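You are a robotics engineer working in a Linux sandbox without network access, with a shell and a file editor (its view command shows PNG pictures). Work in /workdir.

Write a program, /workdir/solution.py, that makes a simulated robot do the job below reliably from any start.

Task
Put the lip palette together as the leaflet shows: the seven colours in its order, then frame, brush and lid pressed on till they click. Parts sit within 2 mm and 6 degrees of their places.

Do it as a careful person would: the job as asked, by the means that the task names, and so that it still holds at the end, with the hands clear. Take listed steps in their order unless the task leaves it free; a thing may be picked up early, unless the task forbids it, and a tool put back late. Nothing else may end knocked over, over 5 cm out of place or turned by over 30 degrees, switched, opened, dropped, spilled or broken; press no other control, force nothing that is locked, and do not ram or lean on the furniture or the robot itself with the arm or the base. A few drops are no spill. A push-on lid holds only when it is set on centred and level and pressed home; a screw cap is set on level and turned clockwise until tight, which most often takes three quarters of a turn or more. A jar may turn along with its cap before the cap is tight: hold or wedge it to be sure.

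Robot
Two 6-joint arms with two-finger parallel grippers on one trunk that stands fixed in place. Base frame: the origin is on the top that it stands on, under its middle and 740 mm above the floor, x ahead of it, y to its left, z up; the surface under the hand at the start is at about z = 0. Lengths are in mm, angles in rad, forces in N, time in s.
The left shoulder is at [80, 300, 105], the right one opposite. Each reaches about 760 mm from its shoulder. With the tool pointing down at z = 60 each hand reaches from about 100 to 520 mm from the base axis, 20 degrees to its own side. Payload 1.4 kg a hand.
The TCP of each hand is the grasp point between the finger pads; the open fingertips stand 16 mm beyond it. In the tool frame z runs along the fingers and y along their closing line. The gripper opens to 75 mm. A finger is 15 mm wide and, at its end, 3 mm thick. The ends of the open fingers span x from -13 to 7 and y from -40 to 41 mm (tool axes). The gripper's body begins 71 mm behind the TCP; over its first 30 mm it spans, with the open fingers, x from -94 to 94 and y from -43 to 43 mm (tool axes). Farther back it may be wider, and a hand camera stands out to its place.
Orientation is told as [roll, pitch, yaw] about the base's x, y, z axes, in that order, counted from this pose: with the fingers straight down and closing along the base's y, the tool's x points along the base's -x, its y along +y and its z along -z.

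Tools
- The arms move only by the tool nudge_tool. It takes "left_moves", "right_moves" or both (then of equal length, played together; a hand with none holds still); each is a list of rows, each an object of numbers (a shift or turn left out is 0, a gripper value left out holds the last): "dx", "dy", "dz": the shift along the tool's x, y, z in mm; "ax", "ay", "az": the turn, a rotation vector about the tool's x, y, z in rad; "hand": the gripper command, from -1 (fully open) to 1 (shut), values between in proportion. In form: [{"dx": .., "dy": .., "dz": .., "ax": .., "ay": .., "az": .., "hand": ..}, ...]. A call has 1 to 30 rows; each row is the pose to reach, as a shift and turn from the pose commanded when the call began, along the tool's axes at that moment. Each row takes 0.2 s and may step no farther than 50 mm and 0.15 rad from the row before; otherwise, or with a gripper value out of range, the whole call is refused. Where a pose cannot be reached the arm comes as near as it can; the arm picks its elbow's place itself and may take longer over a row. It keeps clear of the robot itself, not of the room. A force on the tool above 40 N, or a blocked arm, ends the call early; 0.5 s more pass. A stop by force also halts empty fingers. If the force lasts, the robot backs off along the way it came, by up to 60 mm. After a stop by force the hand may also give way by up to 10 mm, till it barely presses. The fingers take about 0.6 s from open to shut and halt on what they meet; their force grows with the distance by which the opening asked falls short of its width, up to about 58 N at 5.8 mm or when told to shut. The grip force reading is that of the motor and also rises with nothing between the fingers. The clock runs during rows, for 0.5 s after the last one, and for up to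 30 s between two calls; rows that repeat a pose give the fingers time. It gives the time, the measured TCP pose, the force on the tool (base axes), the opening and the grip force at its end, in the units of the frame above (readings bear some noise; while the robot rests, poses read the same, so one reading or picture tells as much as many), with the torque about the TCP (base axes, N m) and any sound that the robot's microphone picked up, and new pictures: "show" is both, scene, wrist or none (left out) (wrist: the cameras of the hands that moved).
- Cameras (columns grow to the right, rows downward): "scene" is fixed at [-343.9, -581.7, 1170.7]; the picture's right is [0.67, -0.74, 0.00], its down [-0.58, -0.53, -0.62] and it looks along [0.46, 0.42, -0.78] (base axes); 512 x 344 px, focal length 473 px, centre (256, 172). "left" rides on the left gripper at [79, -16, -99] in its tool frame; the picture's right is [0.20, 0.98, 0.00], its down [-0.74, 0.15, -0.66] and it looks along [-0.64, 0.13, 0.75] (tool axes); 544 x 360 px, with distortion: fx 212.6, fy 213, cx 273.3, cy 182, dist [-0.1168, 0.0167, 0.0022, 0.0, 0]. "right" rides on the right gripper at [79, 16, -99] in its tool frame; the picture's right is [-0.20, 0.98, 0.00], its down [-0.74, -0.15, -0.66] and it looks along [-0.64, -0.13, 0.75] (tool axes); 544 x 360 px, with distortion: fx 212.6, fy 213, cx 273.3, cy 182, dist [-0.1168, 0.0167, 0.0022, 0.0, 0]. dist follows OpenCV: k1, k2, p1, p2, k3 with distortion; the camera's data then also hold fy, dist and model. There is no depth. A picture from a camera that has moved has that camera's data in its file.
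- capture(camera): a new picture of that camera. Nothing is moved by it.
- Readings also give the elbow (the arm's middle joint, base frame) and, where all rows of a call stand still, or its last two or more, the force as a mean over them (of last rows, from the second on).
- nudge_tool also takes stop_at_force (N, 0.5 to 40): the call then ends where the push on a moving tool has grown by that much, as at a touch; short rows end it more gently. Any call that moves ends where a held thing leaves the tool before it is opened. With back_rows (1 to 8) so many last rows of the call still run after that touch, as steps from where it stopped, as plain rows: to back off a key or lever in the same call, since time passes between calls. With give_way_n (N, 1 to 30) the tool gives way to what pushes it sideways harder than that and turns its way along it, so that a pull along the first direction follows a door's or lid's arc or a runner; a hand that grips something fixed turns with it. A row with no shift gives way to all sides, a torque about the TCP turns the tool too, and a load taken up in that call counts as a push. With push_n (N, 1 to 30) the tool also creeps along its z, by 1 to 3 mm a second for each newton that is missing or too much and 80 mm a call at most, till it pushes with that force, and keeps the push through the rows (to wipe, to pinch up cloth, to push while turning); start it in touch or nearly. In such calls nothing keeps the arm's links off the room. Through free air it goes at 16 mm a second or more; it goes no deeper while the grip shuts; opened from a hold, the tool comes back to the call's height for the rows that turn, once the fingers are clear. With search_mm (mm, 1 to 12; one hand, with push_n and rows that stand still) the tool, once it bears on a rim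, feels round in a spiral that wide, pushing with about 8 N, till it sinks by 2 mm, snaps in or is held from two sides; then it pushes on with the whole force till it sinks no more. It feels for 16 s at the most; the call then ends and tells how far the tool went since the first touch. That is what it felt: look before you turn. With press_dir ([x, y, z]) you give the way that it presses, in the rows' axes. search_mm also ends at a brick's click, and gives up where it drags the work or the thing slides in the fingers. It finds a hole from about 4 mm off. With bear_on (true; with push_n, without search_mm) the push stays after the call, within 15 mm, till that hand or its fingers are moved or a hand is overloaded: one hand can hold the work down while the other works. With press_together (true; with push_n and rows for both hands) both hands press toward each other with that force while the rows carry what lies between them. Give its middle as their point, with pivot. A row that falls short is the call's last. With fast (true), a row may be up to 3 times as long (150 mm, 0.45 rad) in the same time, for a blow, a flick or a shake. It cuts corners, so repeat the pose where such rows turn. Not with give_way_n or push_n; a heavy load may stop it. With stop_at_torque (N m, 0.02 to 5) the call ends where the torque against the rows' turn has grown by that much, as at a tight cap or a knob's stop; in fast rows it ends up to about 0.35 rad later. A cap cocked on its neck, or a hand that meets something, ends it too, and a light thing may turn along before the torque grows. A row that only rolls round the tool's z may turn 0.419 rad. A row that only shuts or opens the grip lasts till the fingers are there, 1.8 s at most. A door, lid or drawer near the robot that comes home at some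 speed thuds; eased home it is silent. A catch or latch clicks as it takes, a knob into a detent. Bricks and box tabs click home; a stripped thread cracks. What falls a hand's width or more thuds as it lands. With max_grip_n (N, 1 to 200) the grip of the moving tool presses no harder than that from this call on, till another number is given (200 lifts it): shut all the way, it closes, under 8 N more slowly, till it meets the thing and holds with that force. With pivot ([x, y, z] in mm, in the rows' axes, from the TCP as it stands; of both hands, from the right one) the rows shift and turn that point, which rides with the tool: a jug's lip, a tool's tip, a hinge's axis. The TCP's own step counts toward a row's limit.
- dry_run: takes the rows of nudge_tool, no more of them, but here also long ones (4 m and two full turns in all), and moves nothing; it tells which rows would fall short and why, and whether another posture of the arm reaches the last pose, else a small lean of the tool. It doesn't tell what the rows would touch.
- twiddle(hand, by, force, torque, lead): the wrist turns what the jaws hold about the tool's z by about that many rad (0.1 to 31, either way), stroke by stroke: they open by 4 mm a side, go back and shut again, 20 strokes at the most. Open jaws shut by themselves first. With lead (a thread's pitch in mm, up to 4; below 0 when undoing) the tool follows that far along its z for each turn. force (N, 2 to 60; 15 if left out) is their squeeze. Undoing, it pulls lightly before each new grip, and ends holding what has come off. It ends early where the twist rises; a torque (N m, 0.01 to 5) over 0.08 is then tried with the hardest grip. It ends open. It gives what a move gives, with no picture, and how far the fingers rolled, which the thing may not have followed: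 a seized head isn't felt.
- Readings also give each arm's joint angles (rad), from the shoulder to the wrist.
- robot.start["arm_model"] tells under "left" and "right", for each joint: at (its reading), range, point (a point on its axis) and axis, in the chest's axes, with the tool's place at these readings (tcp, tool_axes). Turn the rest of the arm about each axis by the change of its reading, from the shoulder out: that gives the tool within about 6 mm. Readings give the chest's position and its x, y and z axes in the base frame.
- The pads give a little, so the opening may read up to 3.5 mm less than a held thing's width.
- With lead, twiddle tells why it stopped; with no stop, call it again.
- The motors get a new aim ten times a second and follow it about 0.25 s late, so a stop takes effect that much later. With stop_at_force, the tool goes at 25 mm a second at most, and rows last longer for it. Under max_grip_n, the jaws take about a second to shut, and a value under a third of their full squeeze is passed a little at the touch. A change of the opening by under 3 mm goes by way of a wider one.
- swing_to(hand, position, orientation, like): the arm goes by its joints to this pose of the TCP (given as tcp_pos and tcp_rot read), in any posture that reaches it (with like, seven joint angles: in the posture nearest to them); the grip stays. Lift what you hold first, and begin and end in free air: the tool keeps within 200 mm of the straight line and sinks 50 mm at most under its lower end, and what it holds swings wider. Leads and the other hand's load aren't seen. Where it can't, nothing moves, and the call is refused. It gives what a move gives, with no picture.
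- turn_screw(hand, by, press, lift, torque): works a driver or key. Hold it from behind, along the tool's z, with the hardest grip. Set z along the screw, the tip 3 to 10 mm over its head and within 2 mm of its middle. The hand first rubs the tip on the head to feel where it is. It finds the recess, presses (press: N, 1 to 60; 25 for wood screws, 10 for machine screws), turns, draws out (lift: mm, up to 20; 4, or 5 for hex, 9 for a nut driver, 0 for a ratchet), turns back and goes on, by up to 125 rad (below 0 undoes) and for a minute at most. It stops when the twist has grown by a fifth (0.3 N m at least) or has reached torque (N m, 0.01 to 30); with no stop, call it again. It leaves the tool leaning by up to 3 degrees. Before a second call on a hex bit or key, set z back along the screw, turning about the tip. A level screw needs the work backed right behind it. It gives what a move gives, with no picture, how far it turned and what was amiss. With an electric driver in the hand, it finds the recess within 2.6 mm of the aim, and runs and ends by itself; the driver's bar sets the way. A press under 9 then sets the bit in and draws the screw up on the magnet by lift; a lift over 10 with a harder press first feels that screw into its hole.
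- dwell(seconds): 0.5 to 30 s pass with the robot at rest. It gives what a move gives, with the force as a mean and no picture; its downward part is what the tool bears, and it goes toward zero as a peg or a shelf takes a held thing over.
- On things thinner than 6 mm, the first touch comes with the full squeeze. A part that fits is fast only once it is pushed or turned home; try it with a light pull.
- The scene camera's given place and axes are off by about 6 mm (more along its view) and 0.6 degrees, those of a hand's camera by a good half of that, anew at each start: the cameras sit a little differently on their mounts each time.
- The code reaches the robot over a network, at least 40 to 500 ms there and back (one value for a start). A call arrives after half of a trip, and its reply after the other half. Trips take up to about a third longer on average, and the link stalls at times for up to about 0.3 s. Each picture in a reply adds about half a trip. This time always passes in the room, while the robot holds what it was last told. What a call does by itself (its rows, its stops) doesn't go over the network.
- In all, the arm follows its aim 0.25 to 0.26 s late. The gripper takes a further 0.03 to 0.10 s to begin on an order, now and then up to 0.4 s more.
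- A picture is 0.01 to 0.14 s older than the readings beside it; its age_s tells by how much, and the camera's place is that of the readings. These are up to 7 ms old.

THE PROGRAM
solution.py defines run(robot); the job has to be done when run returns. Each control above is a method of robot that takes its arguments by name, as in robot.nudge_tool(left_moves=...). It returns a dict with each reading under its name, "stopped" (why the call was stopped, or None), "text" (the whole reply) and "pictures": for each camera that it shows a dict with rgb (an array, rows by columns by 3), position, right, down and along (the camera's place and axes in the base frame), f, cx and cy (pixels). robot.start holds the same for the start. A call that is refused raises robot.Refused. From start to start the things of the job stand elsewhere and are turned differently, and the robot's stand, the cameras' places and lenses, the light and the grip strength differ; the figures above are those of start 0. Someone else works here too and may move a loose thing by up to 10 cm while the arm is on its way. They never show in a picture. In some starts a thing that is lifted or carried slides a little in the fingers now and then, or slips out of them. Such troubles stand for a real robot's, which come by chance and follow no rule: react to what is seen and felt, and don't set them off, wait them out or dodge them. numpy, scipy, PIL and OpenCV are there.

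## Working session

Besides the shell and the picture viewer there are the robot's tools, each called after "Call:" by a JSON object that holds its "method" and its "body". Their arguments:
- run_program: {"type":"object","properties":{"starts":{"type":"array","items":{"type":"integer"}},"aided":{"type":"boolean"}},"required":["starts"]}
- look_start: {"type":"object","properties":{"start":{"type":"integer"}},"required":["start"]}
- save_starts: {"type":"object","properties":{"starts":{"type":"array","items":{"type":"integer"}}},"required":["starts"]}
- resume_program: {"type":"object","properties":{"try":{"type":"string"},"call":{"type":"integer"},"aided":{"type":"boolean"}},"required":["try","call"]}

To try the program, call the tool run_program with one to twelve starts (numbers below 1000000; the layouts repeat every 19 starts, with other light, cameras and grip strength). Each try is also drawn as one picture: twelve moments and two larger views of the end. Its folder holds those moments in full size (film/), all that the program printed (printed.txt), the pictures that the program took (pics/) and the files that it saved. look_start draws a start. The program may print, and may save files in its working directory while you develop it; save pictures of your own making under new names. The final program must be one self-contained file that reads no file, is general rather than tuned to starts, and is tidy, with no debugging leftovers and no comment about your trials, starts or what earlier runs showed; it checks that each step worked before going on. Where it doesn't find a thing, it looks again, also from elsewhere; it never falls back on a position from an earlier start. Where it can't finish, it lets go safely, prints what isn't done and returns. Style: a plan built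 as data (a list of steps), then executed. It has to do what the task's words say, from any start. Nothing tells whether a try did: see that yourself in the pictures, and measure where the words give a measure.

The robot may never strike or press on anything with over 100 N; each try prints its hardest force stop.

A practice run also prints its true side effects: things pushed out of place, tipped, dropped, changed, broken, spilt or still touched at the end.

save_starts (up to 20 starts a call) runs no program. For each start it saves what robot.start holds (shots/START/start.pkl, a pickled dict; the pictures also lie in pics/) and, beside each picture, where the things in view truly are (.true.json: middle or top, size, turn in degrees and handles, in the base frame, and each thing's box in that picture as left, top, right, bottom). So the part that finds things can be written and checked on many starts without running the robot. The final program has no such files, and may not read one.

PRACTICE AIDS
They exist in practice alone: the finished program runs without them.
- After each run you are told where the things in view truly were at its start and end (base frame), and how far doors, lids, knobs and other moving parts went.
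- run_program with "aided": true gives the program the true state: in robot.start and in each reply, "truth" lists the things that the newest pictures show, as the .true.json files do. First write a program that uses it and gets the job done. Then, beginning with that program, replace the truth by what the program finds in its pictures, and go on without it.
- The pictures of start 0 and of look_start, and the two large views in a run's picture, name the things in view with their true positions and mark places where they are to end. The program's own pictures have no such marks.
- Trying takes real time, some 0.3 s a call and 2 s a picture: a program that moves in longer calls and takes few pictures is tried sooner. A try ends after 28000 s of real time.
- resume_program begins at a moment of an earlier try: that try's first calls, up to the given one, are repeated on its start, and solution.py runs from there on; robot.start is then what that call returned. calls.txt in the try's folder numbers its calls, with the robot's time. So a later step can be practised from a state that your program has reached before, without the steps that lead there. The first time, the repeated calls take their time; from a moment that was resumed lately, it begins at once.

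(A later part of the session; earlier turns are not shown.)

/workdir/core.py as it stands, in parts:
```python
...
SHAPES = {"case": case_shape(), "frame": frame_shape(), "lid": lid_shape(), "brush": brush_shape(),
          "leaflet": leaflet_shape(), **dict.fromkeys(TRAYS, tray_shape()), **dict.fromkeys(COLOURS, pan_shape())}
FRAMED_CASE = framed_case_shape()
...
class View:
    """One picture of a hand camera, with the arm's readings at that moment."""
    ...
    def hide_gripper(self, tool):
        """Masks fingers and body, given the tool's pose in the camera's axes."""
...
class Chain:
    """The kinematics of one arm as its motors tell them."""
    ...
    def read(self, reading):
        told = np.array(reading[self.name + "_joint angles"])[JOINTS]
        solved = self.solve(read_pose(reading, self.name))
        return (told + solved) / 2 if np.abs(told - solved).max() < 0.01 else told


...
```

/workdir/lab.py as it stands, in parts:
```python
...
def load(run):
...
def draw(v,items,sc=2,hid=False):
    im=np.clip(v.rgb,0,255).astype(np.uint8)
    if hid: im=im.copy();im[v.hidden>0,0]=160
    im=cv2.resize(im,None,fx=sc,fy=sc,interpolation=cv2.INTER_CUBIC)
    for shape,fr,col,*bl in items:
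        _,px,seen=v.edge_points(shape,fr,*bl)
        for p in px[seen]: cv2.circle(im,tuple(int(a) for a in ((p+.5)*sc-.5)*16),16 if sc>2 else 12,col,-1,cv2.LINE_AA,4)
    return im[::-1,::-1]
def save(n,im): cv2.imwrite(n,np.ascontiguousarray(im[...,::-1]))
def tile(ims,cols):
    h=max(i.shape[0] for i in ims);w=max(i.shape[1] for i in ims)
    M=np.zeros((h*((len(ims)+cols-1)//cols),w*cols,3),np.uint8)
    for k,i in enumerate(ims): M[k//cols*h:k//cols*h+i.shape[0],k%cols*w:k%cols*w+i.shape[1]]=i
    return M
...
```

```bash
cd /workdir && cat src/70_job.py; cat dbg.py mk.sh build.sh so.sh
```

```text
# ---------------------------------------------------------------- the job

# Places of the left tool (x, y, z, yaw, pitch) from which its camera takes in its half of the table.
TOUR = [(330, 280, 140, 0, 0), (330, 90, 130, -0.2, -0.25), (260, -10, 130, -1.4, 0), (260, 150, 140, -1.57, 0),
        (260, 330, 140, -1.4, 0), (260, 470, 140, 1.4, 0), PARK]
SECOND_TOUR = [(250, 180, 135, -0.5, 0), (190, 100, 130, -1.9, 0), (340, 130, 125, -1.2, 0), (240, 300, 135, 0, 0),
               (330, 400, 130, 0.5, 0), (200, 380, 130, 1.7, 0), (200, 230, 130, -1.8, 0), (300, 540, 125, 1.1, 0),
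               (150, 560, 130, 1.7, 0)]
COVER_SEATS = {"frame": [flat(0, 0, 5)], "brush": [flat(0, -17.5, 24, yaw) for yaw in (0, np.pi)],
               "lid": [flat(0, 0, 14, yaw) for yaw in (0, np.pi)]}
# Where to try a part again, in the case's axes, when it has not gone in.
SECOND_TRIES = {"brush": [(0, 0), (2.5, 0), (-2.5, 0), (0, 1.5), (0, -1.5), (5, 0), (-5, 0)],
                None: [(0, 0), (0, 0), (2, 0), (-2, 0), (0, 2), (0, -2)]}
ATTEMPTS = 9


def pan_seats(well):
    return [flat(well_x(well), WELL_Y, 5, yaw) for yaw in (0, np.pi)]


def raised(frame, height):
    return flat(z=height) @ frame


class Job(Rig):
    """The steps of the job. Each may be called again after a Trouble, and goes on from what it finds."""

    def __init__(self, robot):
        super().__init__(robot)
        self.things, self.case = self.world.things, self.world.things["case"]
        self.views, self.order, self.last_seen, self.fixed = [], None, {}, set()

    # ------------------------------------------------------------ looking

    def tour(self, places):
        return [(arm, mirrored(arm, *place)) for arm in self.arms for place in places
                if arm.side > 0 or place[1] < 450]

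    def vantages(self, point):
        """Tool poses from which a hand camera has that point of the table in full view."""
        arms = sorted(self.arms, key=lambda arm: np.linalg.norm(point[:2] - arm.points[0, :2]))
        for arm, swing in product(arms, (0, 1.1, -1.1)):
            away = point[:2] - arm.points[0, :2]
            yaw = np.arctan2(away[1], away[0]) + swing
            away = away - 25 * np.array([np.cos(yaw), np.sin(yaw)])
            if np.linalg.norm(away) < 560:
                spot = arm.points[0, :2] + unit(away) * np.clip(np.linalg.norm(away), 170, 350)
                yield arm, tool_pose(*spot, 120, yaw)

    def landmarks(self, view, *but):
        """Follows the things that lie about, which keeps the arm's errors known."""
        self.eyes.follow(view, [thing for thing in self.world.known()
                                if thing not in but and thing.parent is None])

    def glance(self, arm, target):
        """A picture from that tool pose, or None if the arm cannot get there."""
        try:
            view = self.travel(arm, target, True)
        except Unreachable:
            return None
        self.landmarks(view)
        return view

    def forget(self, thing):
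        self.last_seen[thing] = self.world.where(thing)[:3, 3]
        thing.pose = thing.parent = None

    def seek(self, thing):
        """Looks for a thing whose place is not known: round its last place, then all over."""
        near = self.last_seen.get(thing)
        rounds = [(self.vantages(near), near)] if near is not None else []
        for places, centre in rounds + [(self.tour(SECOND_TOUR), None), (self.tour(TOUR), None)]:
            for arm, target in places:
                if thing.pose is not None:
                    return
                view = self.glance(arm, target)
                self.eyes.discover([view] if view else [], [thing], centre)
        require(thing.pose is not None, f"the {thing.name} is nowhere to be seen")

    def sight(self, view, thing, *but):
        """Makes sure of a lying thing's place in a picture. Gives how far it has been moved."""
        before = self.world.where(thing)
        self.landmarks(view, thing, *but)
        if not self.eyes.confirm(view, thing):
            self.forget(thing)
            raise Trouble(f"the {thing.name} is not where it was")
        ends = [apply(frame, foot_points(thing.shape)[[0, -1]]) for frame in (before, self.world.where(thing))]
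        return np.linalg.norm(ends[0] - ends[1], axis=1).max()

    # ------------------------------------------------------------ handling

    def holds(self, arm, thing):
        """Whether the fingers are as far apart as that thing is wide."""
        width = 2 * np.abs(thing.pose[1, :2]) @ thing.shape.half
        return abs(arm.width + 1 - width) < 3.5

    def check_hold(self, view, thing):
        require(self.holds(view.arm, thing), f"the {thing.name} is not between the fingers")
        self.eyes.follow_held(view, thing)

    def pick(self, thing, arm, grip):
        def above(height):
            return raised(self.world.where(thing) @ grip.tool, height)

        arm.opening = 75
        require(self.sight(self.travel(arm, above(45), True), thing) < 20, f"the {thing.name} has been moved")
        arm.opening = min(grip.width + FINGER_ROOM, 75)
        view = self.move(arm, above(min(thing.shape.height - GRIP_PLACES[thing.name][0] + 7, 18)), True)
        require(self.sight(view, thing) < 12, f"the {thing.name} has been moved")
        self.move(arm, above(0), stride=4)
        require(self.tool(arm)[2, 3] < above(3.5)[2, 3], f"the fingers did not get down round the {thing.name}")
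        self.grip(arm, 0, max_grip_n=25 if thing.name in COLOURS else 40)
        self.world.gripped(thing, arm)
        require(self.holds(arm, thing), f"the fingers did not take the {thing.name}")
        view = self.move(arm, raised(self.tool(arm), 26), True)
        self.check_hold(view, thing)
        self.landmarks(view)

    def let_go(self, arm, thing, parent):
        """Opens the fingers, lifts them clear, and gives the picture from there."""
        self.grip(arm, min(arm.width + 12, 75))
        self.world.hand_over(thing, parent, (1, 1, 2, 0.05, 0.05, 0.04))
        return self.move(arm, raised(self.tool(arm), 26), True)

    def set_down(self, thing, spot):
        arm = thing.parent
        view = self.travel(arm, raised(spot @ inverse(thing.pose), 24), True)
        self.landmarks(view)
        self.check_hold(view, thing)
        self.move(arm, raised(spot @ inverse(thing.pose), -2), stride=3)
        view = self.let_go(arm, thing, None)
        self.world.rest(thing, spot[2, 3], 0.5)
        self.sight(view, thing)

    def fetch(self, thing, seats):
        """Gets the thing into a hand that can bring it to one of its seats, and gives that seat."""
        for _ in range(4):
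            if not isinstance(thing.parent, Arm):
                self.seek(self.case)
                self.seek(thing)
                leg, direct = choose_leg(self.world, thing, seats)
                require(leg.arm is not None, f"no hand can take the {thing.name}")
                self.pick(thing, leg.arm, leg.grip)
                if not direct:
                    self.set_down(thing, leg.goal)
                    continue
            if self.case.pose is not None:
                costs = held_costs(self.world, thing, self.world.where(self.case) @ np.array(seats), True)
                if costs.min() < np.inf:
                    return seats[costs.argmin()]
                self.put_aside(thing)
            else:
                self.seek(self.case)
        raise Trouble(f"the {thing.name} cannot be brought to the case")

    def put_aside(self, thing):
        spots = free_spots(self.world, thing)
        spots = np.r_[spots, spots @ flat(yaw=np.pi)]
        costs = held_costs(self.world, thing, spots, False)
        costs += np.linalg.norm(spots[:, :2, 3] - self.world.where(thing)[:2, 3], axis=1) / 100
        require(costs.min() < np.inf, f"there is no place to put the {thing.name} down")
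        self.set_down(thing, spots[costs.argmin()])

    def over(self, thing, seat, height, x=0.0, y=0.0):
        """The tool pose that holds the thing so far over its seat, shifted along the case's axes."""
        return self.world.where(self.case) @ flat(x, y, height) @ seat @ inverse(thing.pose)

    def off_seat(self, thing, seats):
        """The step from the nearest of its seats to the thing."""
        frame = inverse(self.world.where(self.case)) @ self.world.where(thing)
        return min((step_between(seat, frame) for seat in seats), key=lambda step: abs(step[5]))

    def aim(self, view, thing):
        """Takes in a picture of the case from the hand that holds the thing."""
        self.check_hold(view, thing)
        require(self.sight(view, self.case) < 15, "the case has been moved")
        self.eyes.follow(view, [pan for pan in self.world.known() if pan.parent is self.case])

    # ------------------------------------------------------------ steps

    def survey(self):
        """Finds all the things."""
        views = [self.eyes.take(arm, self.robot.start["pictures"][arm.name]) for arm in self.arms if not self.views]
        self.views += views
        self.views += filter(None, (self.glance(arm, target) for arm, target in self.tour(TOUR)))
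        things = [self.things[name] for name in (*TRAYS, "case", "frame", "leaflet", "brush", "lid", *COLOURS)]
        self.eyes.discover(self.views, things)
        for arm in self.arms:
            self.world.moved(arm, arm.joints)
        for thing in things[len(TRAYS):]:
            self.seek(thing)

    def read_leaflet(self):
        """Reads the order of the colours."""
        leaflet = self.things["leaflet"]
        drawing = apply(self.world.where(leaflet), (150, 30, 0))
        places = [(arm, tool_pose(*(drawing[:2] - (back, aside)), 115, np.arctan2(aside, back + 80), -0.25))
                  for (back, aside), arm in product(((190, 0), (220, 90), (220, -90), (250, 0)),
                                                    self.arms[::1 if drawing[1] > 0 else -1])]
        for view in chain(self.views, (self.glance(*place) for place in places)):
            if view is not None:
                self.order = read_order(view, self.world.expect(view, self.world.place(leaflet))[0] @ PAGE)
            if self.order:
                return
        self.forget(leaflet)
        self.seek(leaflet)
        raise Trouble("the leaflet is not legible")

    def lay(self, well):
        """Lays into a well the pan that the leaflet shows there."""
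        pan, seats = self.things[self.order[well]], pan_seats(well)
        seat = self.fetch(pan, seats)
        arm = pan.parent
        self.aim(self.travel(arm, self.over(pan, seat, 24), True), pan)
        for x, y in SECOND_TRIES[None]:
            self.aim(self.move(arm, self.over(pan, seat, 9, x, y), True), pan)
            self.move(arm, self.over(pan, seat, -2, x, y), stride=3)
            if self.off_seat(pan, seats)[2] < 2.2:
                break
        view = self.let_go(arm, pan, self.case)
        self.sight(view, self.case)
        self.eyes.follow(view, [pan])
        if pan not in view.seen or not seated(self.off_seat(pan, seats)):
            self.world.hand_over(pan, None, (1, 1, 1, 0.05, 0.05, 0.05))
            raise Trouble(f"the {pan.name} pan does not sit in its well")
        self.settle(pan, seat)

    def settle(self, thing, seat):
        self.world.put(thing, self.world.where(self.case) @ seat, (0.5, 0.5, 0.2, 0.003, 0.003, 0.02),
                       self.case, self.world.place(self.case)[1])

    def press_on(self, name):
        """Sets the frame, the brush or the lid on the case and presses till it clicks."""
        thing = self.things[name]
        seat = self.fetch(thing, COVER_SEATS[name])
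        arm = thing.parent
        for x, y in SECOND_TRIES.get(name, SECOND_TRIES[None]):
            aside = min((-62, 62), key=lambda y: reach_cost(self.world, arm, self.over(thing, seat, 20, 0, y)))
            aside = 0 if name == "brush" else aside
            self.aim(self.travel(arm, self.over(thing, seat, 26, 0, aside), True), thing)
            self.aim(self.move(arm, self.over(thing, seat, 20 if aside else 10, 0, aside), True), thing)
            if aside:
                self.check_hold(self.move(arm, self.over(thing, seat, 20, x, y), True), thing)
            self.heard = ""
            for depth in (2, 6, 11, 17):
                self.move(arm, self.over(thing, seat, -depth, x, y), stride=3)
                if "snap" in self.heard or "click" in self.heard:
                    return self.leave_on(thing)
            self.move(arm, self.over(thing, seat, 20, x, y))
        raise Trouble(f"the {name} does not click home")

    def leave_on(self, thing):
        """Lets go of a part that has clicked home; from now on it counts as part of the case."""
        arm, self.case.shape = thing.parent, FRAMED_CASE
        for part in self.world.known():
            if part is thing or part.parent is self.case:
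                part.pose = part.parent = None
        self.fixed.add(thing)
        self.world.loosen(self.case, (1.5, 1.5, 0, 0, 0, 0.01))
        with suppress(Trouble):
            self.move(arm, self.tool(arm))
            self.grip(arm, min(arm.width + 14, 75))
            self.move(arm, raised(self.tool(arm), 30))

    def withdraw(self):
        """Takes the hands clear."""
        for arm in self.arms:
            arm.opening = 75
            if not arm.parked:
                self.park(arm)

    def recover(self):
        """After a Trouble: notes what has left the fingers, and lifts the hands."""
        for arm in self.arms:
            thing = self.held(arm)
            if thing is not None and not self.holds(arm, thing):
                self.forget(thing)
            with suppress(Trouble):
                if self.held(arm) is None and arm.width < 70:
                    self.grip(arm, max(arm.opening, min(arm.width + 14, 75)))
                if self.tool(arm)[2, 3] < 60:
                    self.play(arm, self.line(arm, raised(self.tool(arm), 35), 8))

    def give_up(self):
        for arm in self.arms:
            with suppress(Trouble):
                if self.held(arm) is not None:
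                    self.put_aside(self.held(arm))
        with suppress(Trouble):
            self.withdraw()


def seated(step):
    return np.abs(step[:2]).max() < 2.5 and step[2] < 2 and np.abs(step[3:]).max() < 0.12


PLAN = [("survey",), ("read_leaflet",), *(("lay", well) for well in range(7)),
        *(("press_on", name) for name in ("frame", "brush", "lid")), ("withdraw",)]


def carry_out(job, action, *arguments):
    for _ in range(ATTEMPTS):
        try:
            getattr(job, action)(*arguments)
            return True
        except Trouble as trouble:
            print(f"{action}: {trouble}")
            job.recover()
    return False


def run(robot):
    job = Job(robot)
    for index, step in enumerate(PLAN):
        if not carry_out(job, *step):
            job.give_up()
            print("Not done:", ", ".join(" ".join(map(str, step)) for step in PLAN[index:]))
            return
    print("The palette is put together.")
# development wrapper: logs calls, fits and (aided) truth; never feeds truth to the program
import pickle,time,traceback
np.set_printoptions(precision=1,suppress=True,linewidth=220)
TN={'palette case':'case','palette frame':'frame','lip brush':'brush','clear palette lid':'lid','cover tray':'first tray','refill tray':'second tray','palette leaflet':'leaflet',**{c+' colour pan':c for c in COLOURS}}
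def tposes(tr):
    T={TN[t['name']]:flat(*t['centre'][:2],t['centre'][2] if 'brush' in t['name'] else t['foot_top_z'][0],np.radians(t['yaw'])) for t in tr if t['name'] in TN}
    return T
OUT=open('out.txt','w')
import builtins
def pr(*a): builtins.print(*a,file=OUT,flush=True)
class Spy:
    def __init__(s,r,n=0): s.r=r;s.start=r.start;s.Refused=r.Refused;s.log=[r.start]+[{}]*n;s.truth={};s.fresh=set();s.take(r.start)
    def take(s,r):
        s.fresh=set()
        for t in r.get('truth',[]):
            if t['name'] in TN: s.truth[TN[t['name']]]=t;s.fresh.add(TN[t['name']])
    def __getattr__(s,n):
        def f(**k):
            r=getattr(s.r,n)(**k);s.log.append(dict(r,call=(n,k)));s.take(r);return r
        return f
class DEyes(Eyes):
    def take(s,a,p):
        v=super().take(a,p);v.i=len(s.job.robot.log)-1;v.rec=s.job.robot.log[-1].setdefault('fits',[]) if v.i else [];s.job.robot.log[-1]['toolcam']=s.world.expect(v,s.world.tool(a,a.joints))[0];return v
    def track(s,v,t):
        box=[];o=v.locate
        v.locate=lambda *a,**k:box.append((o(*a,**k),a[1])) or box[-1][0]
        f=super().track(v,t);del v.locate
        if box and box[-1][0] and box[-1][0].count>=14:
            g,guess=box[-1];v.rec.append((t.name,t.shape is FRAMED_CASE,g.pose,guess,f is not None))
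            if f is None or t.name==s.job.focus or t.name=='case': s.job.fits.append('%s%s:%.2f/%d%s'%('' if f else '!',t.name[:3],g.quality,g.count,'/c%.0f'%off_colour(v,t,g) if off_colour(v,t,g)>8 else ''))
        return f
    def adopt(s,t,g):
        old=s.world.where(t)[:3,3] if t.pose is not None else None
        super().adopt(t,g);g.view.rec.append((t.name,t.shape is FRAMED_CASE,g.fit.pose,g.fit.pose,True));pr('   ADOPT',t.name,'v',g.view.i,'q%.2f n%d m%.0f'%(g.fit.quality,g.fit.count,g.fit.merit),old,'->',s.world.where(t)[:3,3],np.degrees(yaw_of(s.world.where(t))).round(),s.job.robot.truth.get(t.name,{}).get('centre'),s.job.robot.truth.get(t.name,{}).get('yaw'))
class DJob(Job):
    def __init__(s,r):
        super().__init__(r);s.eyes=DEyes(s.world);s.eyes.job=s;s.fits=[];s.focus=None;s.pending=None
    def flush(s):
        if s.pending: pr(s.pending,*s.fits,s.cmp());s.pending=None;s.fits=[]
    def cmp(s):
        raw=s.robot.truth;T=tposes(raw.values());W=s.world;n=s.focus
        if n not in T or 'case' not in T: return ''
        o='| T'+('' if n in s.robot.fresh else '?')+' %s %d t%d'%(T[n][:3,3].astype(int),raw[n]['yaw'],raw[n]['tilt']);t=W.things[n]
        c=inverse(T['case'])@T[n];near=np.linalg.norm(c[:2,3])<130
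        if near: o+=' inC %s'%c[:2,3]
        if t.pose is not None:
            e=W.where(t)
            if near and s.case.pose is not None: ec=inverse(W.where(s.case))@e;o+=' dC %s %.1f'%(ec[:3,3]-c[:3,3],np.degrees(wrap(yaw_of(ec)-yaw_of(c),np.pi)))
            else: o+=' d %s %.1f'%(e[:3,3]-T[n][:3,3],np.degrees(wrap(yaw_of(e)-yaw_of(T[n]),np.pi)))
        return o
    def note(s,a,r):
        super().note(a,r);n,k=s.robot.log[-1]['call']
        s.pending=' '.join(map(str,[len(s.robot.log)-1,a.name[0],n[:2]+('P' if r.get('pictures') else ''),s.tool(a)[:3,3],'Fz%.0f'%a.force[2],'w%.0f'%a.width,'STOP '+r['stopped'][:110] if r['stopped'] else '',*[l[:150] for l in r['text'].split('\n') if not l.startswith(('left_','right_','time','chest','stopped')) and 'joints allow' not in l and l]]))
    def play(s,*a,**k): s.flush();return super().play(*a,**k)
    def align(s,*a,**k): s.flush();return super().align(*a,**k)
    def fetch(s,t,seats): s.flush();s.focus=t.name;return super().fetch(t,seats)
    def pick(s,t,a,g): s.flush();pr('   PICK',t.name,a.name,'lean %.2f'%(np.pi-tilt_of(g.tool)),'w',g.width);return super().pick(t,a,g)
    def set_down(s,t,p): s.flush();pr('   SETDOWN',p[:3,3]);return super().set_down(t,p)
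    def state(s):
        W=s.world
        return dict(start=s.robot.start,n=len(s.robot.log)-1,cov=W.covariance.copy(),order=s.order,framed=s.case.shape is FRAMED_CASE,last={t.name:p for t,p in s.last_seen.items()},things={t.name:(t.pose,t.parent and t.parent.name) for t in W.known()},**{a.name:(a.aim,a.opening,a.astray,a.parked,W.errors[a].copy(),W.joints[a]) for a in s.arms})
    @classmethod
    def load(cls,robot,d):
        sp=Spy(robot,d['n']);sp.start=sp.log[0]=d['start'];s=cls(sp);W=s.world;W.covariance=d['cov'];par={None:None,**{a.name:a for a in s.arms},**W.things};s.order=d['order'];s.eyes.calibrated=set(s.arms)
        s.last_seen={W.things[n]:p for n,p in d['last'].items()}
        if d['framed']: s.case.shape=FRAMED_CASE
        for a in s.arms: a.aim,a.opening,a.astray,a.parked,W.errors[a],W.joints[a]=d[a.name];a.note(robot.start)
        for n,(p,q) in d['things'].items(): W.things[n].pose=p;W.things[n].parent=par[q]
        return s
import builtins
def print(*a): JOB.flush();pr('>>',*a);builtins.print(*a)
def run(robot):
    global JOB
    first=0
    if RESUME: first=RESUME[1];job=DJob.load(robot,pickle.load(open('/workdir/runs/%s/states.pkl'%RESUME[0],'rb'))[first])
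    else: job=DJob(Spy(robot))
    JOB=job;S={};t0=time.time()
    try:
        for i,step in enumerate(PLAN):
            if i<first or i in SKIP: continue
            job.flush();S[i]=job.state();pr('== step',i,step,'after call',len(job.robot.log)-1,'t%.0f'%(time.time()-t0),job.order if i==2 else '')
            if not carry_out(job,*step): job.give_up();print('Not done:',step);break
        else: print('The palette is put together.')
    except Exception: pr(traceback.format_exc());raise
    finally:
        job.flush();pr('end t%.0f'%(time.time()-t0));pickle.dump(S,open('states.pkl','wb'))
        for r in job.robot.log:
            for p in r.get('pictures',{}).values(): p['rgb']=np.asarray(p['rgb'],np.uint8)
        pickle.dump(job.robot.log,open('log.pkl','wb'))
#!/bin/bash
# mk.sh ["('run',step)"] ["skip set"] -> debug build
cd /workdir; (cat dbg.py; echo "RESUME=${1:-None};SKIP=${2:-()}") > tmp/e.py; ./build.sh tmp/e.py
#!/bin/bash
cd /workdir; python3 - "$@" <<'P'
import glob,sys
s='\n\n'.join(open(f).read() for f in sorted(glob.glob('src/*.py')))
open('core.py','w').write(s)
if len(sys.argv)>1: s+='\n\n'+open(sys.argv[1]).read()
open('solution.py','w').write(s)
P
#!/bin/bash
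sed 's/None \[\] {}//; s/   TRUE//' $(ls -d runs/* | tail -1)/out.txt | cut -c1-${1:-190}
```

```bash
cd /workdir && ls runs | tail -5; ./so.sh 200 | sed -n 1,110p; cat lab.py crop.py
```

```text
014_start0
015_start0
016_start0
017_start0
018_start0
== step 0 ('survey',) after call 0 t0 
1 r nu [ 398.9 -296.2  117.3] Fz-0 w75  
2 r sw [ 398.9 -296.2  117.3] Fz-0 w75  
3 r nu [ 208.4 -590.7  130.2] Fz1 w75  
4 l nu [397.1 296.8 108.9] Fz0 w75  
5 l sw [397.1 296.8 108.9] Fz-0 w75  
6 l nuP [329.3 280.5 139.4] Fz2 w75  
7 l nuP [329.   90.5 129.4] Fz-1 w75  
8 l nuP [260.   -9.1 130.3] Fz0 w75  
9 l nuP [260.4 150.6 139.1] Fz0 w75  
10 l nuP [260.4 330.1 139.9] Fz-0 w75  
11 l nu [257.4 443.6 141.7] Fz-1 w75  
12 l nuP [259.2 469.4 139.7] Fz0 w75  
13 l nuP [210.1 590.2 128.9] Fz-1 w75  
14 l nu [210.6 590.2 129.5] Fz-0 w75  
15 r nuP [ 330.3 -280.8  139.9] Fz1 w75  
16 r nuP [329.6 -90.8 130.1] Fz1 w75  
17 r nuP [259.7  10.2 129. ] Fz0 w75  
18 r nuP [ 259.6 -150.3  139.3] Fz1 w75  
   ADOPT first tray v 0 q0.72 n34 m14 None -> [345.6 234.3  -0. ] 1.0 [351.0, -325.0, 10.0] -96.0
   ADOPT second tray v 15 q0.63 n53 m17 None -> [ 352.8 -323.4   -0. ] 81.0 [345.0, 235.0, 5.0] -90.0
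   ADOPT case v 18 q0.81 n178 m90 None -> [209.8 -51.9   0.1] -77.0 [209.0, -54.0, 5.0] -76.0
   ADOPT frame v 15 q0.69 n192 m75 None -> [ 276.2 -319.     5. ] -95.0 [275.0, -318.0, 15.0] -96.0
   ADOPT leaflet v 7 q0.76 n41 m18 None -> [495.9  38.2   0. ] -89.0 [595.0, 39.0, 133.0] -89.0
   ADOPT brush v 16 q0.81 n60 m30 None -> [ 438.5 -336.8   18.6] 84.0 [438.0, -334.0, 19.0] -96.0
   ADOPT lid v 15 q0.71 n66 m27 None -> [ 363.7 -326.7    5. ] 85.0 [364.0, -327.0, 13.0] -96.0
   ADOPT purple v 9 q0.77 n46 m21 None -> [425.9 169.5   5. ] 134.0 [427.0, 168.0, 12.0] 134.0
   ADOPT red v 7 q0.80 n41 m19 None -> [369.7 328.8   5. ] 93.0 [371.0, 328.0, 12.0] 93.0
   ADOPT pink v 10 q0.80 n47 m23 None -> [246.4 304.7   5. ] 55.0 [247.0, 303.0, 12.0] -124.0
   ADOPT gold v 6 q0.72 n48 m20 None -> [375.2 404.2  -0. ] 3.0 [376.0, 403.0, 7.0] -178.0
   ADOPT orange v 9 q0.83 n45 m23 None -> [171.7 171.9   0. ] 101.0 [173.0, 171.0, 7.0] 100.0
   ADOPT brown v 17 q0.91 n48 m29 None -> [341.9 187.6   5. ] -1.0 [343.0, 185.0, 12.0] -1.0
   ADOPT beige v 6 q0.79 n46 m22 None -> [297.3  77.    0. ] 73.0 [297.0, 76.0, 7.0] -106.0
19 r nuP [ 260.3 -329.8  139.5] Fz-1 w75  cas:0.68/202 cas:0.51/181 cas:0.90/16 cas:0.83/163 !bru:0.80/16/c30 
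== step 1 ('read_leaflet',) after call 19 t118 
== step 2 ('lay', 0) after call 19 t118 ['beige', 'gold', 'orange', 'pink', 'red', 'purple', 'brown']
   PICK beige left lean 0.00 w 30.0
20 r nu [ 217.7 -578.4  134.2] Fz-2 w75  | T [297  76   0] -106 t0 d [-0.6  0.8  0. ] -0.2
21 r nu [ 209.2 -590.2  129.5] Fz-1 w75  | T [297  76   0] -106 t0 d [-0.6  0.8  0. ] -0.2
22 l nu [345.2 150.6  75.8] Fz-1 w75  | T [297  76   0] -106 t0 d [-0.6  0.8  0. ] -0.2
23 l nuP [295.   76.3  65.3] Fz-0 w75  cas:0.54/160 bei:0.70/47 | T [297  76   0] -106 t0 d [-0.4  0.4  0. ] -0.2
24 l nuP [296.2  76.   37.1] Fz-0 w45  cas:0.65/52 bei:0.70/39/c21 | T [297  76   0] -106 t0 d [-0.2  0.5  0. ] -0.2
25 l nu [295.4  74.1  20.7] Fz-1 w45  | T [297  76   0] -106 t0 d [-0.2  0.5  0. ] -0.2
26 l nu [296.1  75.   21.1] Fz-1 w29  | T [297  76   0] -107 t0 d [-0.4  0.6  0. ] 0.7
27 l nuP [294.1  75.6  46.9] Fz1 w29  !bei:0.70/26/c53 !bei:0.75/26/c52 !bei:0.72/32/c40 cas:0.62/76 | T [295  77  26] -106 t1 d [-0.1  0.4  0. ] -0.1
28 l nuP [193.3  26.1  49.5] Fz0 w29  bei:0.76/32 cas:0.55/134 | T [193  27  27] -76 t0 inC [-82.5   4.1] dC [-1.6  0.1  3.1] 0.1
29 l nuP [196.4  20.5  32.1] Fz0 w29  bei:0.81/31 cas:0.57/87 | T [197  24   9] -76 t12 inC [-78.6   7.2] dC [-2.5 -0.6  5.6] 0.4
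30 l nu [194.9  19.8  26.6] Fz2 w29  | T [196  25   5] -77 t13 inC [-79.8   6.5] dC [-1.9 -1.6  5.3] 0.7
31 l nuP [196.4  20.6  29.8] Fz-1 w29  bei:0.81/31 cas:0.56/80 | T [196  25   7] -77 t13 inC [-79.8   6.5] dC [-2.4 -0.1  6.8] 1.1
32 l nu [196.2  20.7  26.3] Fz3 w29  | T [196  25   5] -77 t13 inC [-79.8   6.5] dC [-2.6 -0.2  5.7] 0.9
33 l nuP [196.8  19.4  29.7] Fz-0 w29  bei:0.83/33 cas:0.59/81 | T [197  24   7] -77 t13 inC [-78.6   7.2] dC [-2.5 -0.7  7.4] 1.1
34 l nu [195.4  20.2  26.3] Fz3 w29  | T [196  25   5] -77 t13 inC [-79.8   6.5] dC [-2.5 -1.1  6.1] 0.9
35 l nuP [195.9  23.   28.8] Fz-0 w29  bei:0.70/32 cas:0.61/74 | T [196  28   7] -77 t13 inC [-82.7   7.2] dC [-2.  -0.9  7.1] 1.3
36 l nu [195.5  22.2  26.1] Fz2 w29  | T [196  27   5] -77 t13 inC [-81.7   7. ] dC [-2.3 -0.9  6.4] 1.0
37 l nuP [197.1  19.3  30. ] Fz0 w29  bei:0.81/31 cas:0.60/82 | T [197  24   8] -77 t13 inC [-78.6   7.2] dC [-2.4 -0.4  7.3] 1.1
38 l nu [196.2  20.9  26.4] Fz2 w29  | T [196  25   5] -77 t13 inC [-79.8   6.5] dC [-2.8 -0.3  6.6] 0.9
39 l nuP [194.6  19.7  28.4] Fz-1 w29  bei:0.79/32 cas:0.58/78 | T [196  25   6] -77 t13 inC [-79.8   6.5] dC [-2.2 -1.2  8.1] 0.9
40 l nu [195.4  20.2  26.2] Fz5 w29  | T [195  25   5] -77 t13 inC [-80.    5.5] dC [-2.2 -0.   6.8] 0.9
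41 l nu [195.   19.9  26. ] Fz3 w41  | T [195  26   5] -77 t0 inC [-81.    5.8] dC [-1.1 -0.8  6.7] 0.8
42 l nuP [192.5  19.5  52.8] Fz1 w41  cas:0.50/138 bei:0.75/47 | T [195  26   5] -77 t0 inC [-81.    5.8] dC [-0.7 -0.9  6.8] 0.8
>> lay: the beige pan does not sit in its well
43 l nu [193.   20.   53.2] Fz0 w55  | T [195  26   5] -77 t0 inC [-81.    5.8] dC [-0.7 -0.9  6.8] 0.8
44 l nu [192.4  20.5  85.3] Fz-1 w55  | T [195  26   5] -77 t0 inC [-81.    5.8] dC [-0.7 -0.9  6.8] 0.8
   PICK beige left lean 0.00 w 30.0
45 l nuP [192.5  26.7  79.1] Fz0 w75  cas:0.49/231 bei:0.79/47 | T [195  26   5] -77 t0 inC [-81.    5.8] dC [-2.  -0.4  5.8] 0.6
46 l nuP [192.8  27.8  47.2] Fz0 w46  cas:0.50/185 bei:0.70/39 | T [195  26   5] -77 t0 inC [-81.    5.8] dC [-1.7 -0.7  4.4] 0.0
47 l nu [192.5  28.7  30.2] Fz0 w45  | T [195  26   5] -77 t0 inC [-81.    5.8] dC [-1.7 -0.7  4.4] 0.0
48 l nu [192.7  28.7  30.2] Fz1 w29  | T [194  26   5] -76 t2 inC [-81.3   4.8] dC [-1.5 -0.3  4.4] -0.9
49 l nuP [191.8  28.9  55.7] Fz-1 w29  bei:0.72/24/c14 cas:0.60/129 | T [193  26  30] -76 t2 inC [-81.5   3.8] dC [-1.5  0.2  4.2] -0.8
50 l nuP [194.1  27.8  50.1] Fz-1 w29  bei:0.77/24/c13 cas:0.57/134 | T [195  25  24] -75 t4 inC [-80.    5.5] dC [-2.   0.   4.5] -1.3
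51 l nuP [194.7  26.6  35.2] Fz0 w29  bei:0.79/23/c15 cas:0.58/119 | T [196  24  10] -75 t4 inC [-78.8   6.3] dC [-1.8 -0.4  3.7] -1.4
52 l nu [194.9  26.2  32.7] Fz5 w29  | T [197  24   9] -75 t3 inC [-78.6   7.2] dC [-1.4 -1.2  2.5] -1.0
53 l nuP [193.6  27.3  34.3] Fz-2 w29  bei:0.76/23/c12 cas:0.58/119 | T [196  25   9] -75 t3 inC [-79.8   6.5] dC [-1.8 -0.8  4. ] -1.1
54 l nu [193.8  28.3  29.1] Fz3 w29  | T [195  26   5] -75 t3 inC [-81.    5.8] dC [-1.7 -0.5  2.9] -0.9
55 l nuP [194.6  26.4  34.1] Fz-0 w29  bei:0.79/23/c12 cas:0.57/117 | T [195  24   9] -75 t3 inC [-79.1   5.3] dC [-1.5  0.1  3.8] -1.0
56 l nu [194.1  25.8  32.6] Fz5 w29  | T [196  24   9] -75 t3 inC [-78.8   6.3] dC [-1.2 -1.2  2.5] -0.9
57 l nuP [194.4  28.5  34.4] Fz-0 w29  bei:0.77/24/c12 cas:0.64/117 | T [196  26  10] -75 t3 inC [-80.8   6.7] dC [-1.9 -0.8  3.3] -1.2
58 l nu [193.   28.2  28.9] Fz2 w29  | T [195  26   5] -75 t3 inC [-81.    5.8] dC [-1.6 -1.3  2.8] -1.0
59 l nuP [195.9  26.6  35.1] Fz-1 w29  bei:0.83/23/c13 cas:0.61/111 | T [198  24  10] -75 t3 inC [-78.3   8.2] dC [-2.1 -0.4  3.9] -1.0
60 l nu [197.   26.1  32.5] Fz4 w29  | T [198  23   9] -75 t3 inC [-77.4   8. ] dC [-2.   0.   2.5] -1.0
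61 l nuP [192.3  27.3  34.8] Fz0 w29  bei:0.78/23/c11 cas:0.56/110 | T [193  24  10] -75 t3 inC [-79.6   3.3] dC [-2.3 -0.2  3.6] -1.1
62 l nu [193.2  27.2  31.1] Fz4 w29  | T [194  25   7] -75 t3 inC [-80.3   4.6] dC [-1.3 -0.1  3.1] -1.1
63 l nu [193.5  25.2  29.5] Fz0 w41  | T [195  26   5] -76 t0 inC [-81.    5.8] dC [ 1.5 -1.4  3.5] -0.2
64 l nuP [192.3  24.7  57.2] Fz0 w41  cas:0.53/181 bei:0.73/30 | T [195  26   5] -76 t0 inC [-81.    5.8] dC [-0.  -0.9  2.5] -0.3
>> lay: the beige pan does not sit in its well
65 l nu [193.4  26.1  57.5] Fz-2 w55  | T [195  26   5] -76 t0 inC [-81.    5.8] dC [-0.  -0.9  2.5] -0.3
66 l nu [192.4  25.9  89.6] Fz-1 w55  | T [195  26   5] -76 t0 inC [-81.    5.8] dC [-0.  -0.9  2.5] -0.3
   PICK beige left lean 0.00 w 30.0
67 l nuP [192.6  26.7  73. ] Fz1 w75  cas:0.51/234 bei:0.73/47 | T [195  26   5] -76 t0 inC [-81.    5.8] dC [-0.8 -0.2  2.7] 0.0
68 l nuP [192.7  30.7  43.4] Fz-0 w46  cas:0.53/179 bei:0.72/22 | T [195  26   5] -76 t0 inC [-81.    5.8] dC [-0.8 -0.4  2.7] -0.3
69 l nu [194.1  28.6  28.2] Fz-0 w45  | T [195  26   5] -76 t0 inC [-81.    5.8] dC [-0.8 -0.4  2.7] -0.3
70 l nu [193.9  28.7  28.1] Fz1 w29  | T [195  27   5] -76 t0 inC [-82.   6.] dC [ 0.2 -0.3  2.6] -0.2
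71 l nuP [193.1  29.1  53.9] Fz0 w29  bei:0.63/25/c18 cas:0.59/129 | T [193  27  31] -76 t0 inC [-82.5   4.1] dC [-0.4  0.3  1.7] -0.2
72 l nuP [193.9  25.9  50.8] Fz-0 w29  bei:0.76/25 cas:0.59/133 | T [195  25  27] -76 t5 inC [-80.    5.5] dC [-1.2  0.3  2.8] 0.0
73 l nuP [193.4  24.7  33.8] Fz-0 w29  bei:0.72/25/c9 cas:0.57/118 | T [195  24  10] -76 t6 inC [-79.1   5.3] dC [-1.3 -0.5  3.2] -0.1
74 l nu [194.2  26.4  28.1] Fz1 w29  | T [195  26   5] -76 t5 inC [-81.    5.8] dC [-0.8 -0.3  2.3] -0.1
75 l nuP [194.3  25.2  34.8] Fz0 w29  bei:0.79/26/c9 cas:0.59/116 | T [194  24  11] -76 t6 inC [-79.3   4.3] dC [-1.6  0.4  2.9] -0.2
76 l nu [194.6  26.5  27.9] Fz1 w29  | T [195  26   5] -76 t6 inC [-81.    5.8] dC [-1.  -0.   2.3] -0.2
77 l nuP [195.5  24.1  33.3] Fz-1 w29  bei:0.74/25/c9 cas:0.55/120 | T [196  23  10] -76 t6 inC [-77.9   6. ] dC [-1.4  0.1  3.1] -0.0
78 l nu [195.6  22.8  31.7] Fz3 w29  | T [197  22   9] -76 t5 inC [-76.6   6.7] dC [-1.4 -0.8  2.2] -0.3
79 l nuP [193.7  28.1  33.9] Fz-1 w29  bei:0.78/26 cas:0.56/116 | T [194  27  10] -76 t6 inC [-82.2   5. ] dC [-1.7  0.4  3.4] 0.2
80 l nu [194.4  26.3  28. ] Fz3 w29  | T [195  26   5] -76 t6 inC [-81.    5.8] dC [-0.8 -0.2  2.6] -0.2
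81 l nuP [196.7  26.5  34.2] Fz-1 w29  bei:0.80/27 cas:0.59/113 | T [198  26  11] -76 t6 inC [-80.3   8.7] dC [-1.4 -0.7  2.7] -0.0
82 l nu [197.3  25.6  31.1] Fz4 w29  | T [199  25   8] -76 t5 inC [-79.1   9.4] dC [-1.4 -1.1  2.7] -0.1
83 l nuP [193.   25.6  34.8] Fz0 w29  bei:0.73/26 cas:0.58/114 | T [194  25  11] -76 t6 inC [-80.3   4.6] dC [-1.6 -0.6  3.3] -0.1
84 l nu [193.5  26.   27.5] Fz1 w29  | T [195  25   5] -76 t5 inC [-80.    5.5] dC [-1.8 -0.9  2.2] -0.0
85 l nu [193.3  25.5  27.1] Fz-1 w41  | T [195  26   5] -76 t0 inC [-81.    5.8] dC [-0.4 -1.3  1.8] -0.0
86 l nuP [193.   26.   53.2] Fz-0 w41  cas:0.53/178 bei:0.76/36 | T [195  26   5] -76 t0 inC [-81.    5.8] dC [-0.1 -0.9  2.7] -0.1
>> lay: the beige pan does not sit in its well
87 l nu [192.1  25.5  54.1] Fz0 w55  | T [195  26   5] -76 t0 inC [-81.    5.8] dC [-0.1 -0.9  2.7] -0.1
from core import *
import pickle,time
np.set_printoptions(precision=3,suppress=True,linewidth=200)
TN={'palette case':'case','palette frame':'frame','lip brush':'brush','clear palette lid':'lid','cover tray':'first tray','refill tray':'second tray','palette leaflet':'leaflet',**{c+' colour pan':c for c in COLOURS}}
TRUTH=pickle.load(open('/workdir/tmp/truth.pkl','rb'))
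def truth(run):
    o={}
    for n,(c,y,z) in TRUTH[run].items():
        n=TN[n]; zz=z[0]
        if n=='brush': zz=19
        o[n]=flat(c[0],c[1],zz,np.radians(y))
    return o
def load(run):
    L=pickle.load(open(run+'/log.pkl','rb'))
    arms={h:Chain(L[0],h) for h in('left','right')}
    V=[]
    for i,r in enumerate(L):
        for h,p in r.get('pictures',{}).items():
            if h!='scene':
                v=View(p,arms[h],arms[h].read(r),r[h+'_width']);v.i=i;V.append(v)
    return L,arms,V
def draw(v,items,sc=2,hid=False):
    im=np.clip(v.rgb,0,255).astype(np.uint8)
    if hid: im=im.copy();im[v.hidden>0,0]=160
    im=cv2.resize(im,None,fx=sc,fy=sc,interpolation=cv2.INTER_CUBIC)
    for shape,fr,col,*bl in items:
        _,px,seen=v.edge_points(shape,fr,*bl)
        for p in px[seen]: cv2.circle(im,tuple(int(a) for a in ((p+.5)*sc-.5)*16),16 if sc>2 else 12,col,-1,cv2.LINE_AA,4)
    return im[::-1,::-1]
def save(n,im): cv2.imwrite(n,np.ascontiguousarray(im[...,::-1]))
def tile(ims,cols):
    h=max(i.shape[0] for i in ims);w=max(i.shape[1] for i in ims)
    M=np.zeros((h*((len(ims)+cols-1)//cols),w*cols,3),np.uint8)
    for k,i in enumerate(ims): M[k//cols*h:k//cols*h+i.shape[0],k%cols*w:k%cols*w+i.shape[1]]=i
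    return M
def prep(W,v):
    a=v.arm;W.moved(a,v.joints);pl=W.tool(a,v.joints)
    if v.i==0:
        g,r,c=W.expect(v,pl);f=v.locate(finger_shape(a.camera_side,v.width),g,c+np.eye(6)*1e-8);W.take_in(v,pl,f)
    v.hide_gripper(W.expect(v,W.tool(a,v.joints))[0])
def calibrated(run,verbose=False,names=None):
    L,arms,V=load(run);W=World(list(arms.values()));tr=truth(run)
    for n,t in W.things.items():
        if n in tr: W.put(t,tr[n],[.4,.4,.3 if n!='brush' else 1.5,.002,.002,.006])
    for v in V:
        if v.width<70: continue
        prep(W,v);v.fits={};out=[]
        for n in names or ('case','frame')+TRAYS+tuple(COLOURS)+('lid','brush'):
            t=W.things[n];g,r,c=W.expect(v,W.place(t))
            if np.linalg.norm(g[:3,3])>(420 if n not in COLOURS else 330): continue
            f=v.locate(t.shape,g,c,W.blockers(v,t))
            if f is None or f.count<14: continue
            e=step_between(g,f.pose)+f.step;m=e@np.linalg.solve(c+f.covariance,e)
            ok=f.quality>.4 and m<25 and f.merit>3
            out.append('%s q%.2f n%d m%.0f%s'%(n[:6],f.quality,f.count,m,'' if ok else ' X'))
            if ok: W.take_in(v,W.place(t),f);v.fits[n]=f
        v.cam=W.camera(v.arm,v.joints)[0]
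        if verbose: print(v.i,v.arm.name,'|'.join(out))
    return W,[v for v in V if v.width>70],tr
# crop.py run "calls" names scale x0,y0,x1,y1 (in upright picture px) cols
from lab import *
import sys,glob
run=glob.glob('runs/%s*'%sys.argv[1])[0];L=pickle.load(open(run+'/log.pkl','rb'));sc=float(sys.argv[4])
names=sys.argv[3].split(',');x0,y0,x1,y1=[int(float(a)*sc) for a in sys.argv[5].split(',')]
arms={h:Chain(L[0],h) for h in('left','right')};ims=[]
for i in eval(sys.argv[2]):
    r=L[i]
    for h,p in r.get('pictures',{}).items():
        if h=='scene': continue
        v=View(p,arms[h],arms[h].read(r),r[h+'_width'])
        if 'toolcam' in r: v.hide_gripper(r['toolcam'])
        G=r.get('guess',{});it=[(SHAPES[n],G[n],(0,255,255) if n in r['seen'] else (255,255,0),[(G[m],lo,hi) for m in G if m!=n for lo,hi in SHAPES[m].solids]) for n in G if n in names or 'all' in names]
        im=np.ascontiguousarray(draw(v,it,sc)[y0:y1,x0:x1]);cv2.putText(im,str(i),(4,14),0,.5,(255,255,0));ims.append(im)
save('tmp/a.png',tile(ims,int(sys.argv[6]) if len(sys.argv)>6 else 3))
```

```bash
cd /workdir && cat > crop.py <<'E'
# crop.py run "calls" names scale x0,y0,x1,y1 (in upright picture px) cols [g]
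from lab import *
import sys,glob
run=glob.glob('runs/%s*'%sys.argv[1])[0];L=pickle.load(open(run+'/log.pkl','rb'));sc=float(sys.argv[4])
names=sys.argv[3].split(',');x0,y0,x1,y1=[int(float(a)*sc) for a in sys.argv[5].split(',')]
arms={h:Chain(L[0],h) for h in('left','right')};ims=[]
for i in eval(sys.argv[2]):
    r=L[i]
    for h,p in r.get('pictures',{}).items():
        if h=='scene': continue
        v=View(p,arms[h],arms[h].read(r),r[h+'_width'])
        if 'toolcam' in r: v.hide_gripper(r['toolcam'])
        F={n:(FRAMED_CASE if fr else SHAPES[n],p,g,ok) for n,fr,p,g,ok in r.get('fits',[])};it=[]
        for n,(s,p,g,ok) in F.items():
            if n in names or 'all' in names:
                it.append((s,p,(0,255,255) if ok else (255,255,0),[(F[m][1],lo,hi) for m in F if m!=n for lo,hi in F[m][0].solids]))
                if len(sys.argv)>7: it.append((s,g,(255,0,255)))
        im=np.ascontiguousarray(draw(v,it,sc)[y0:y1,x0:x1]);cv2.putText(im,str(i),(4,14),0,.5,(255,255,0));ims.append(im)
save('tmp/a.png',tile(ims,int(sys.argv[6]) if len(sys.argv)>6 else 3))
E
python3 crop.py 018 "[24,27,28,29,42,45]" all 4 200,100,350,230 3
```

```text
(no output)
```

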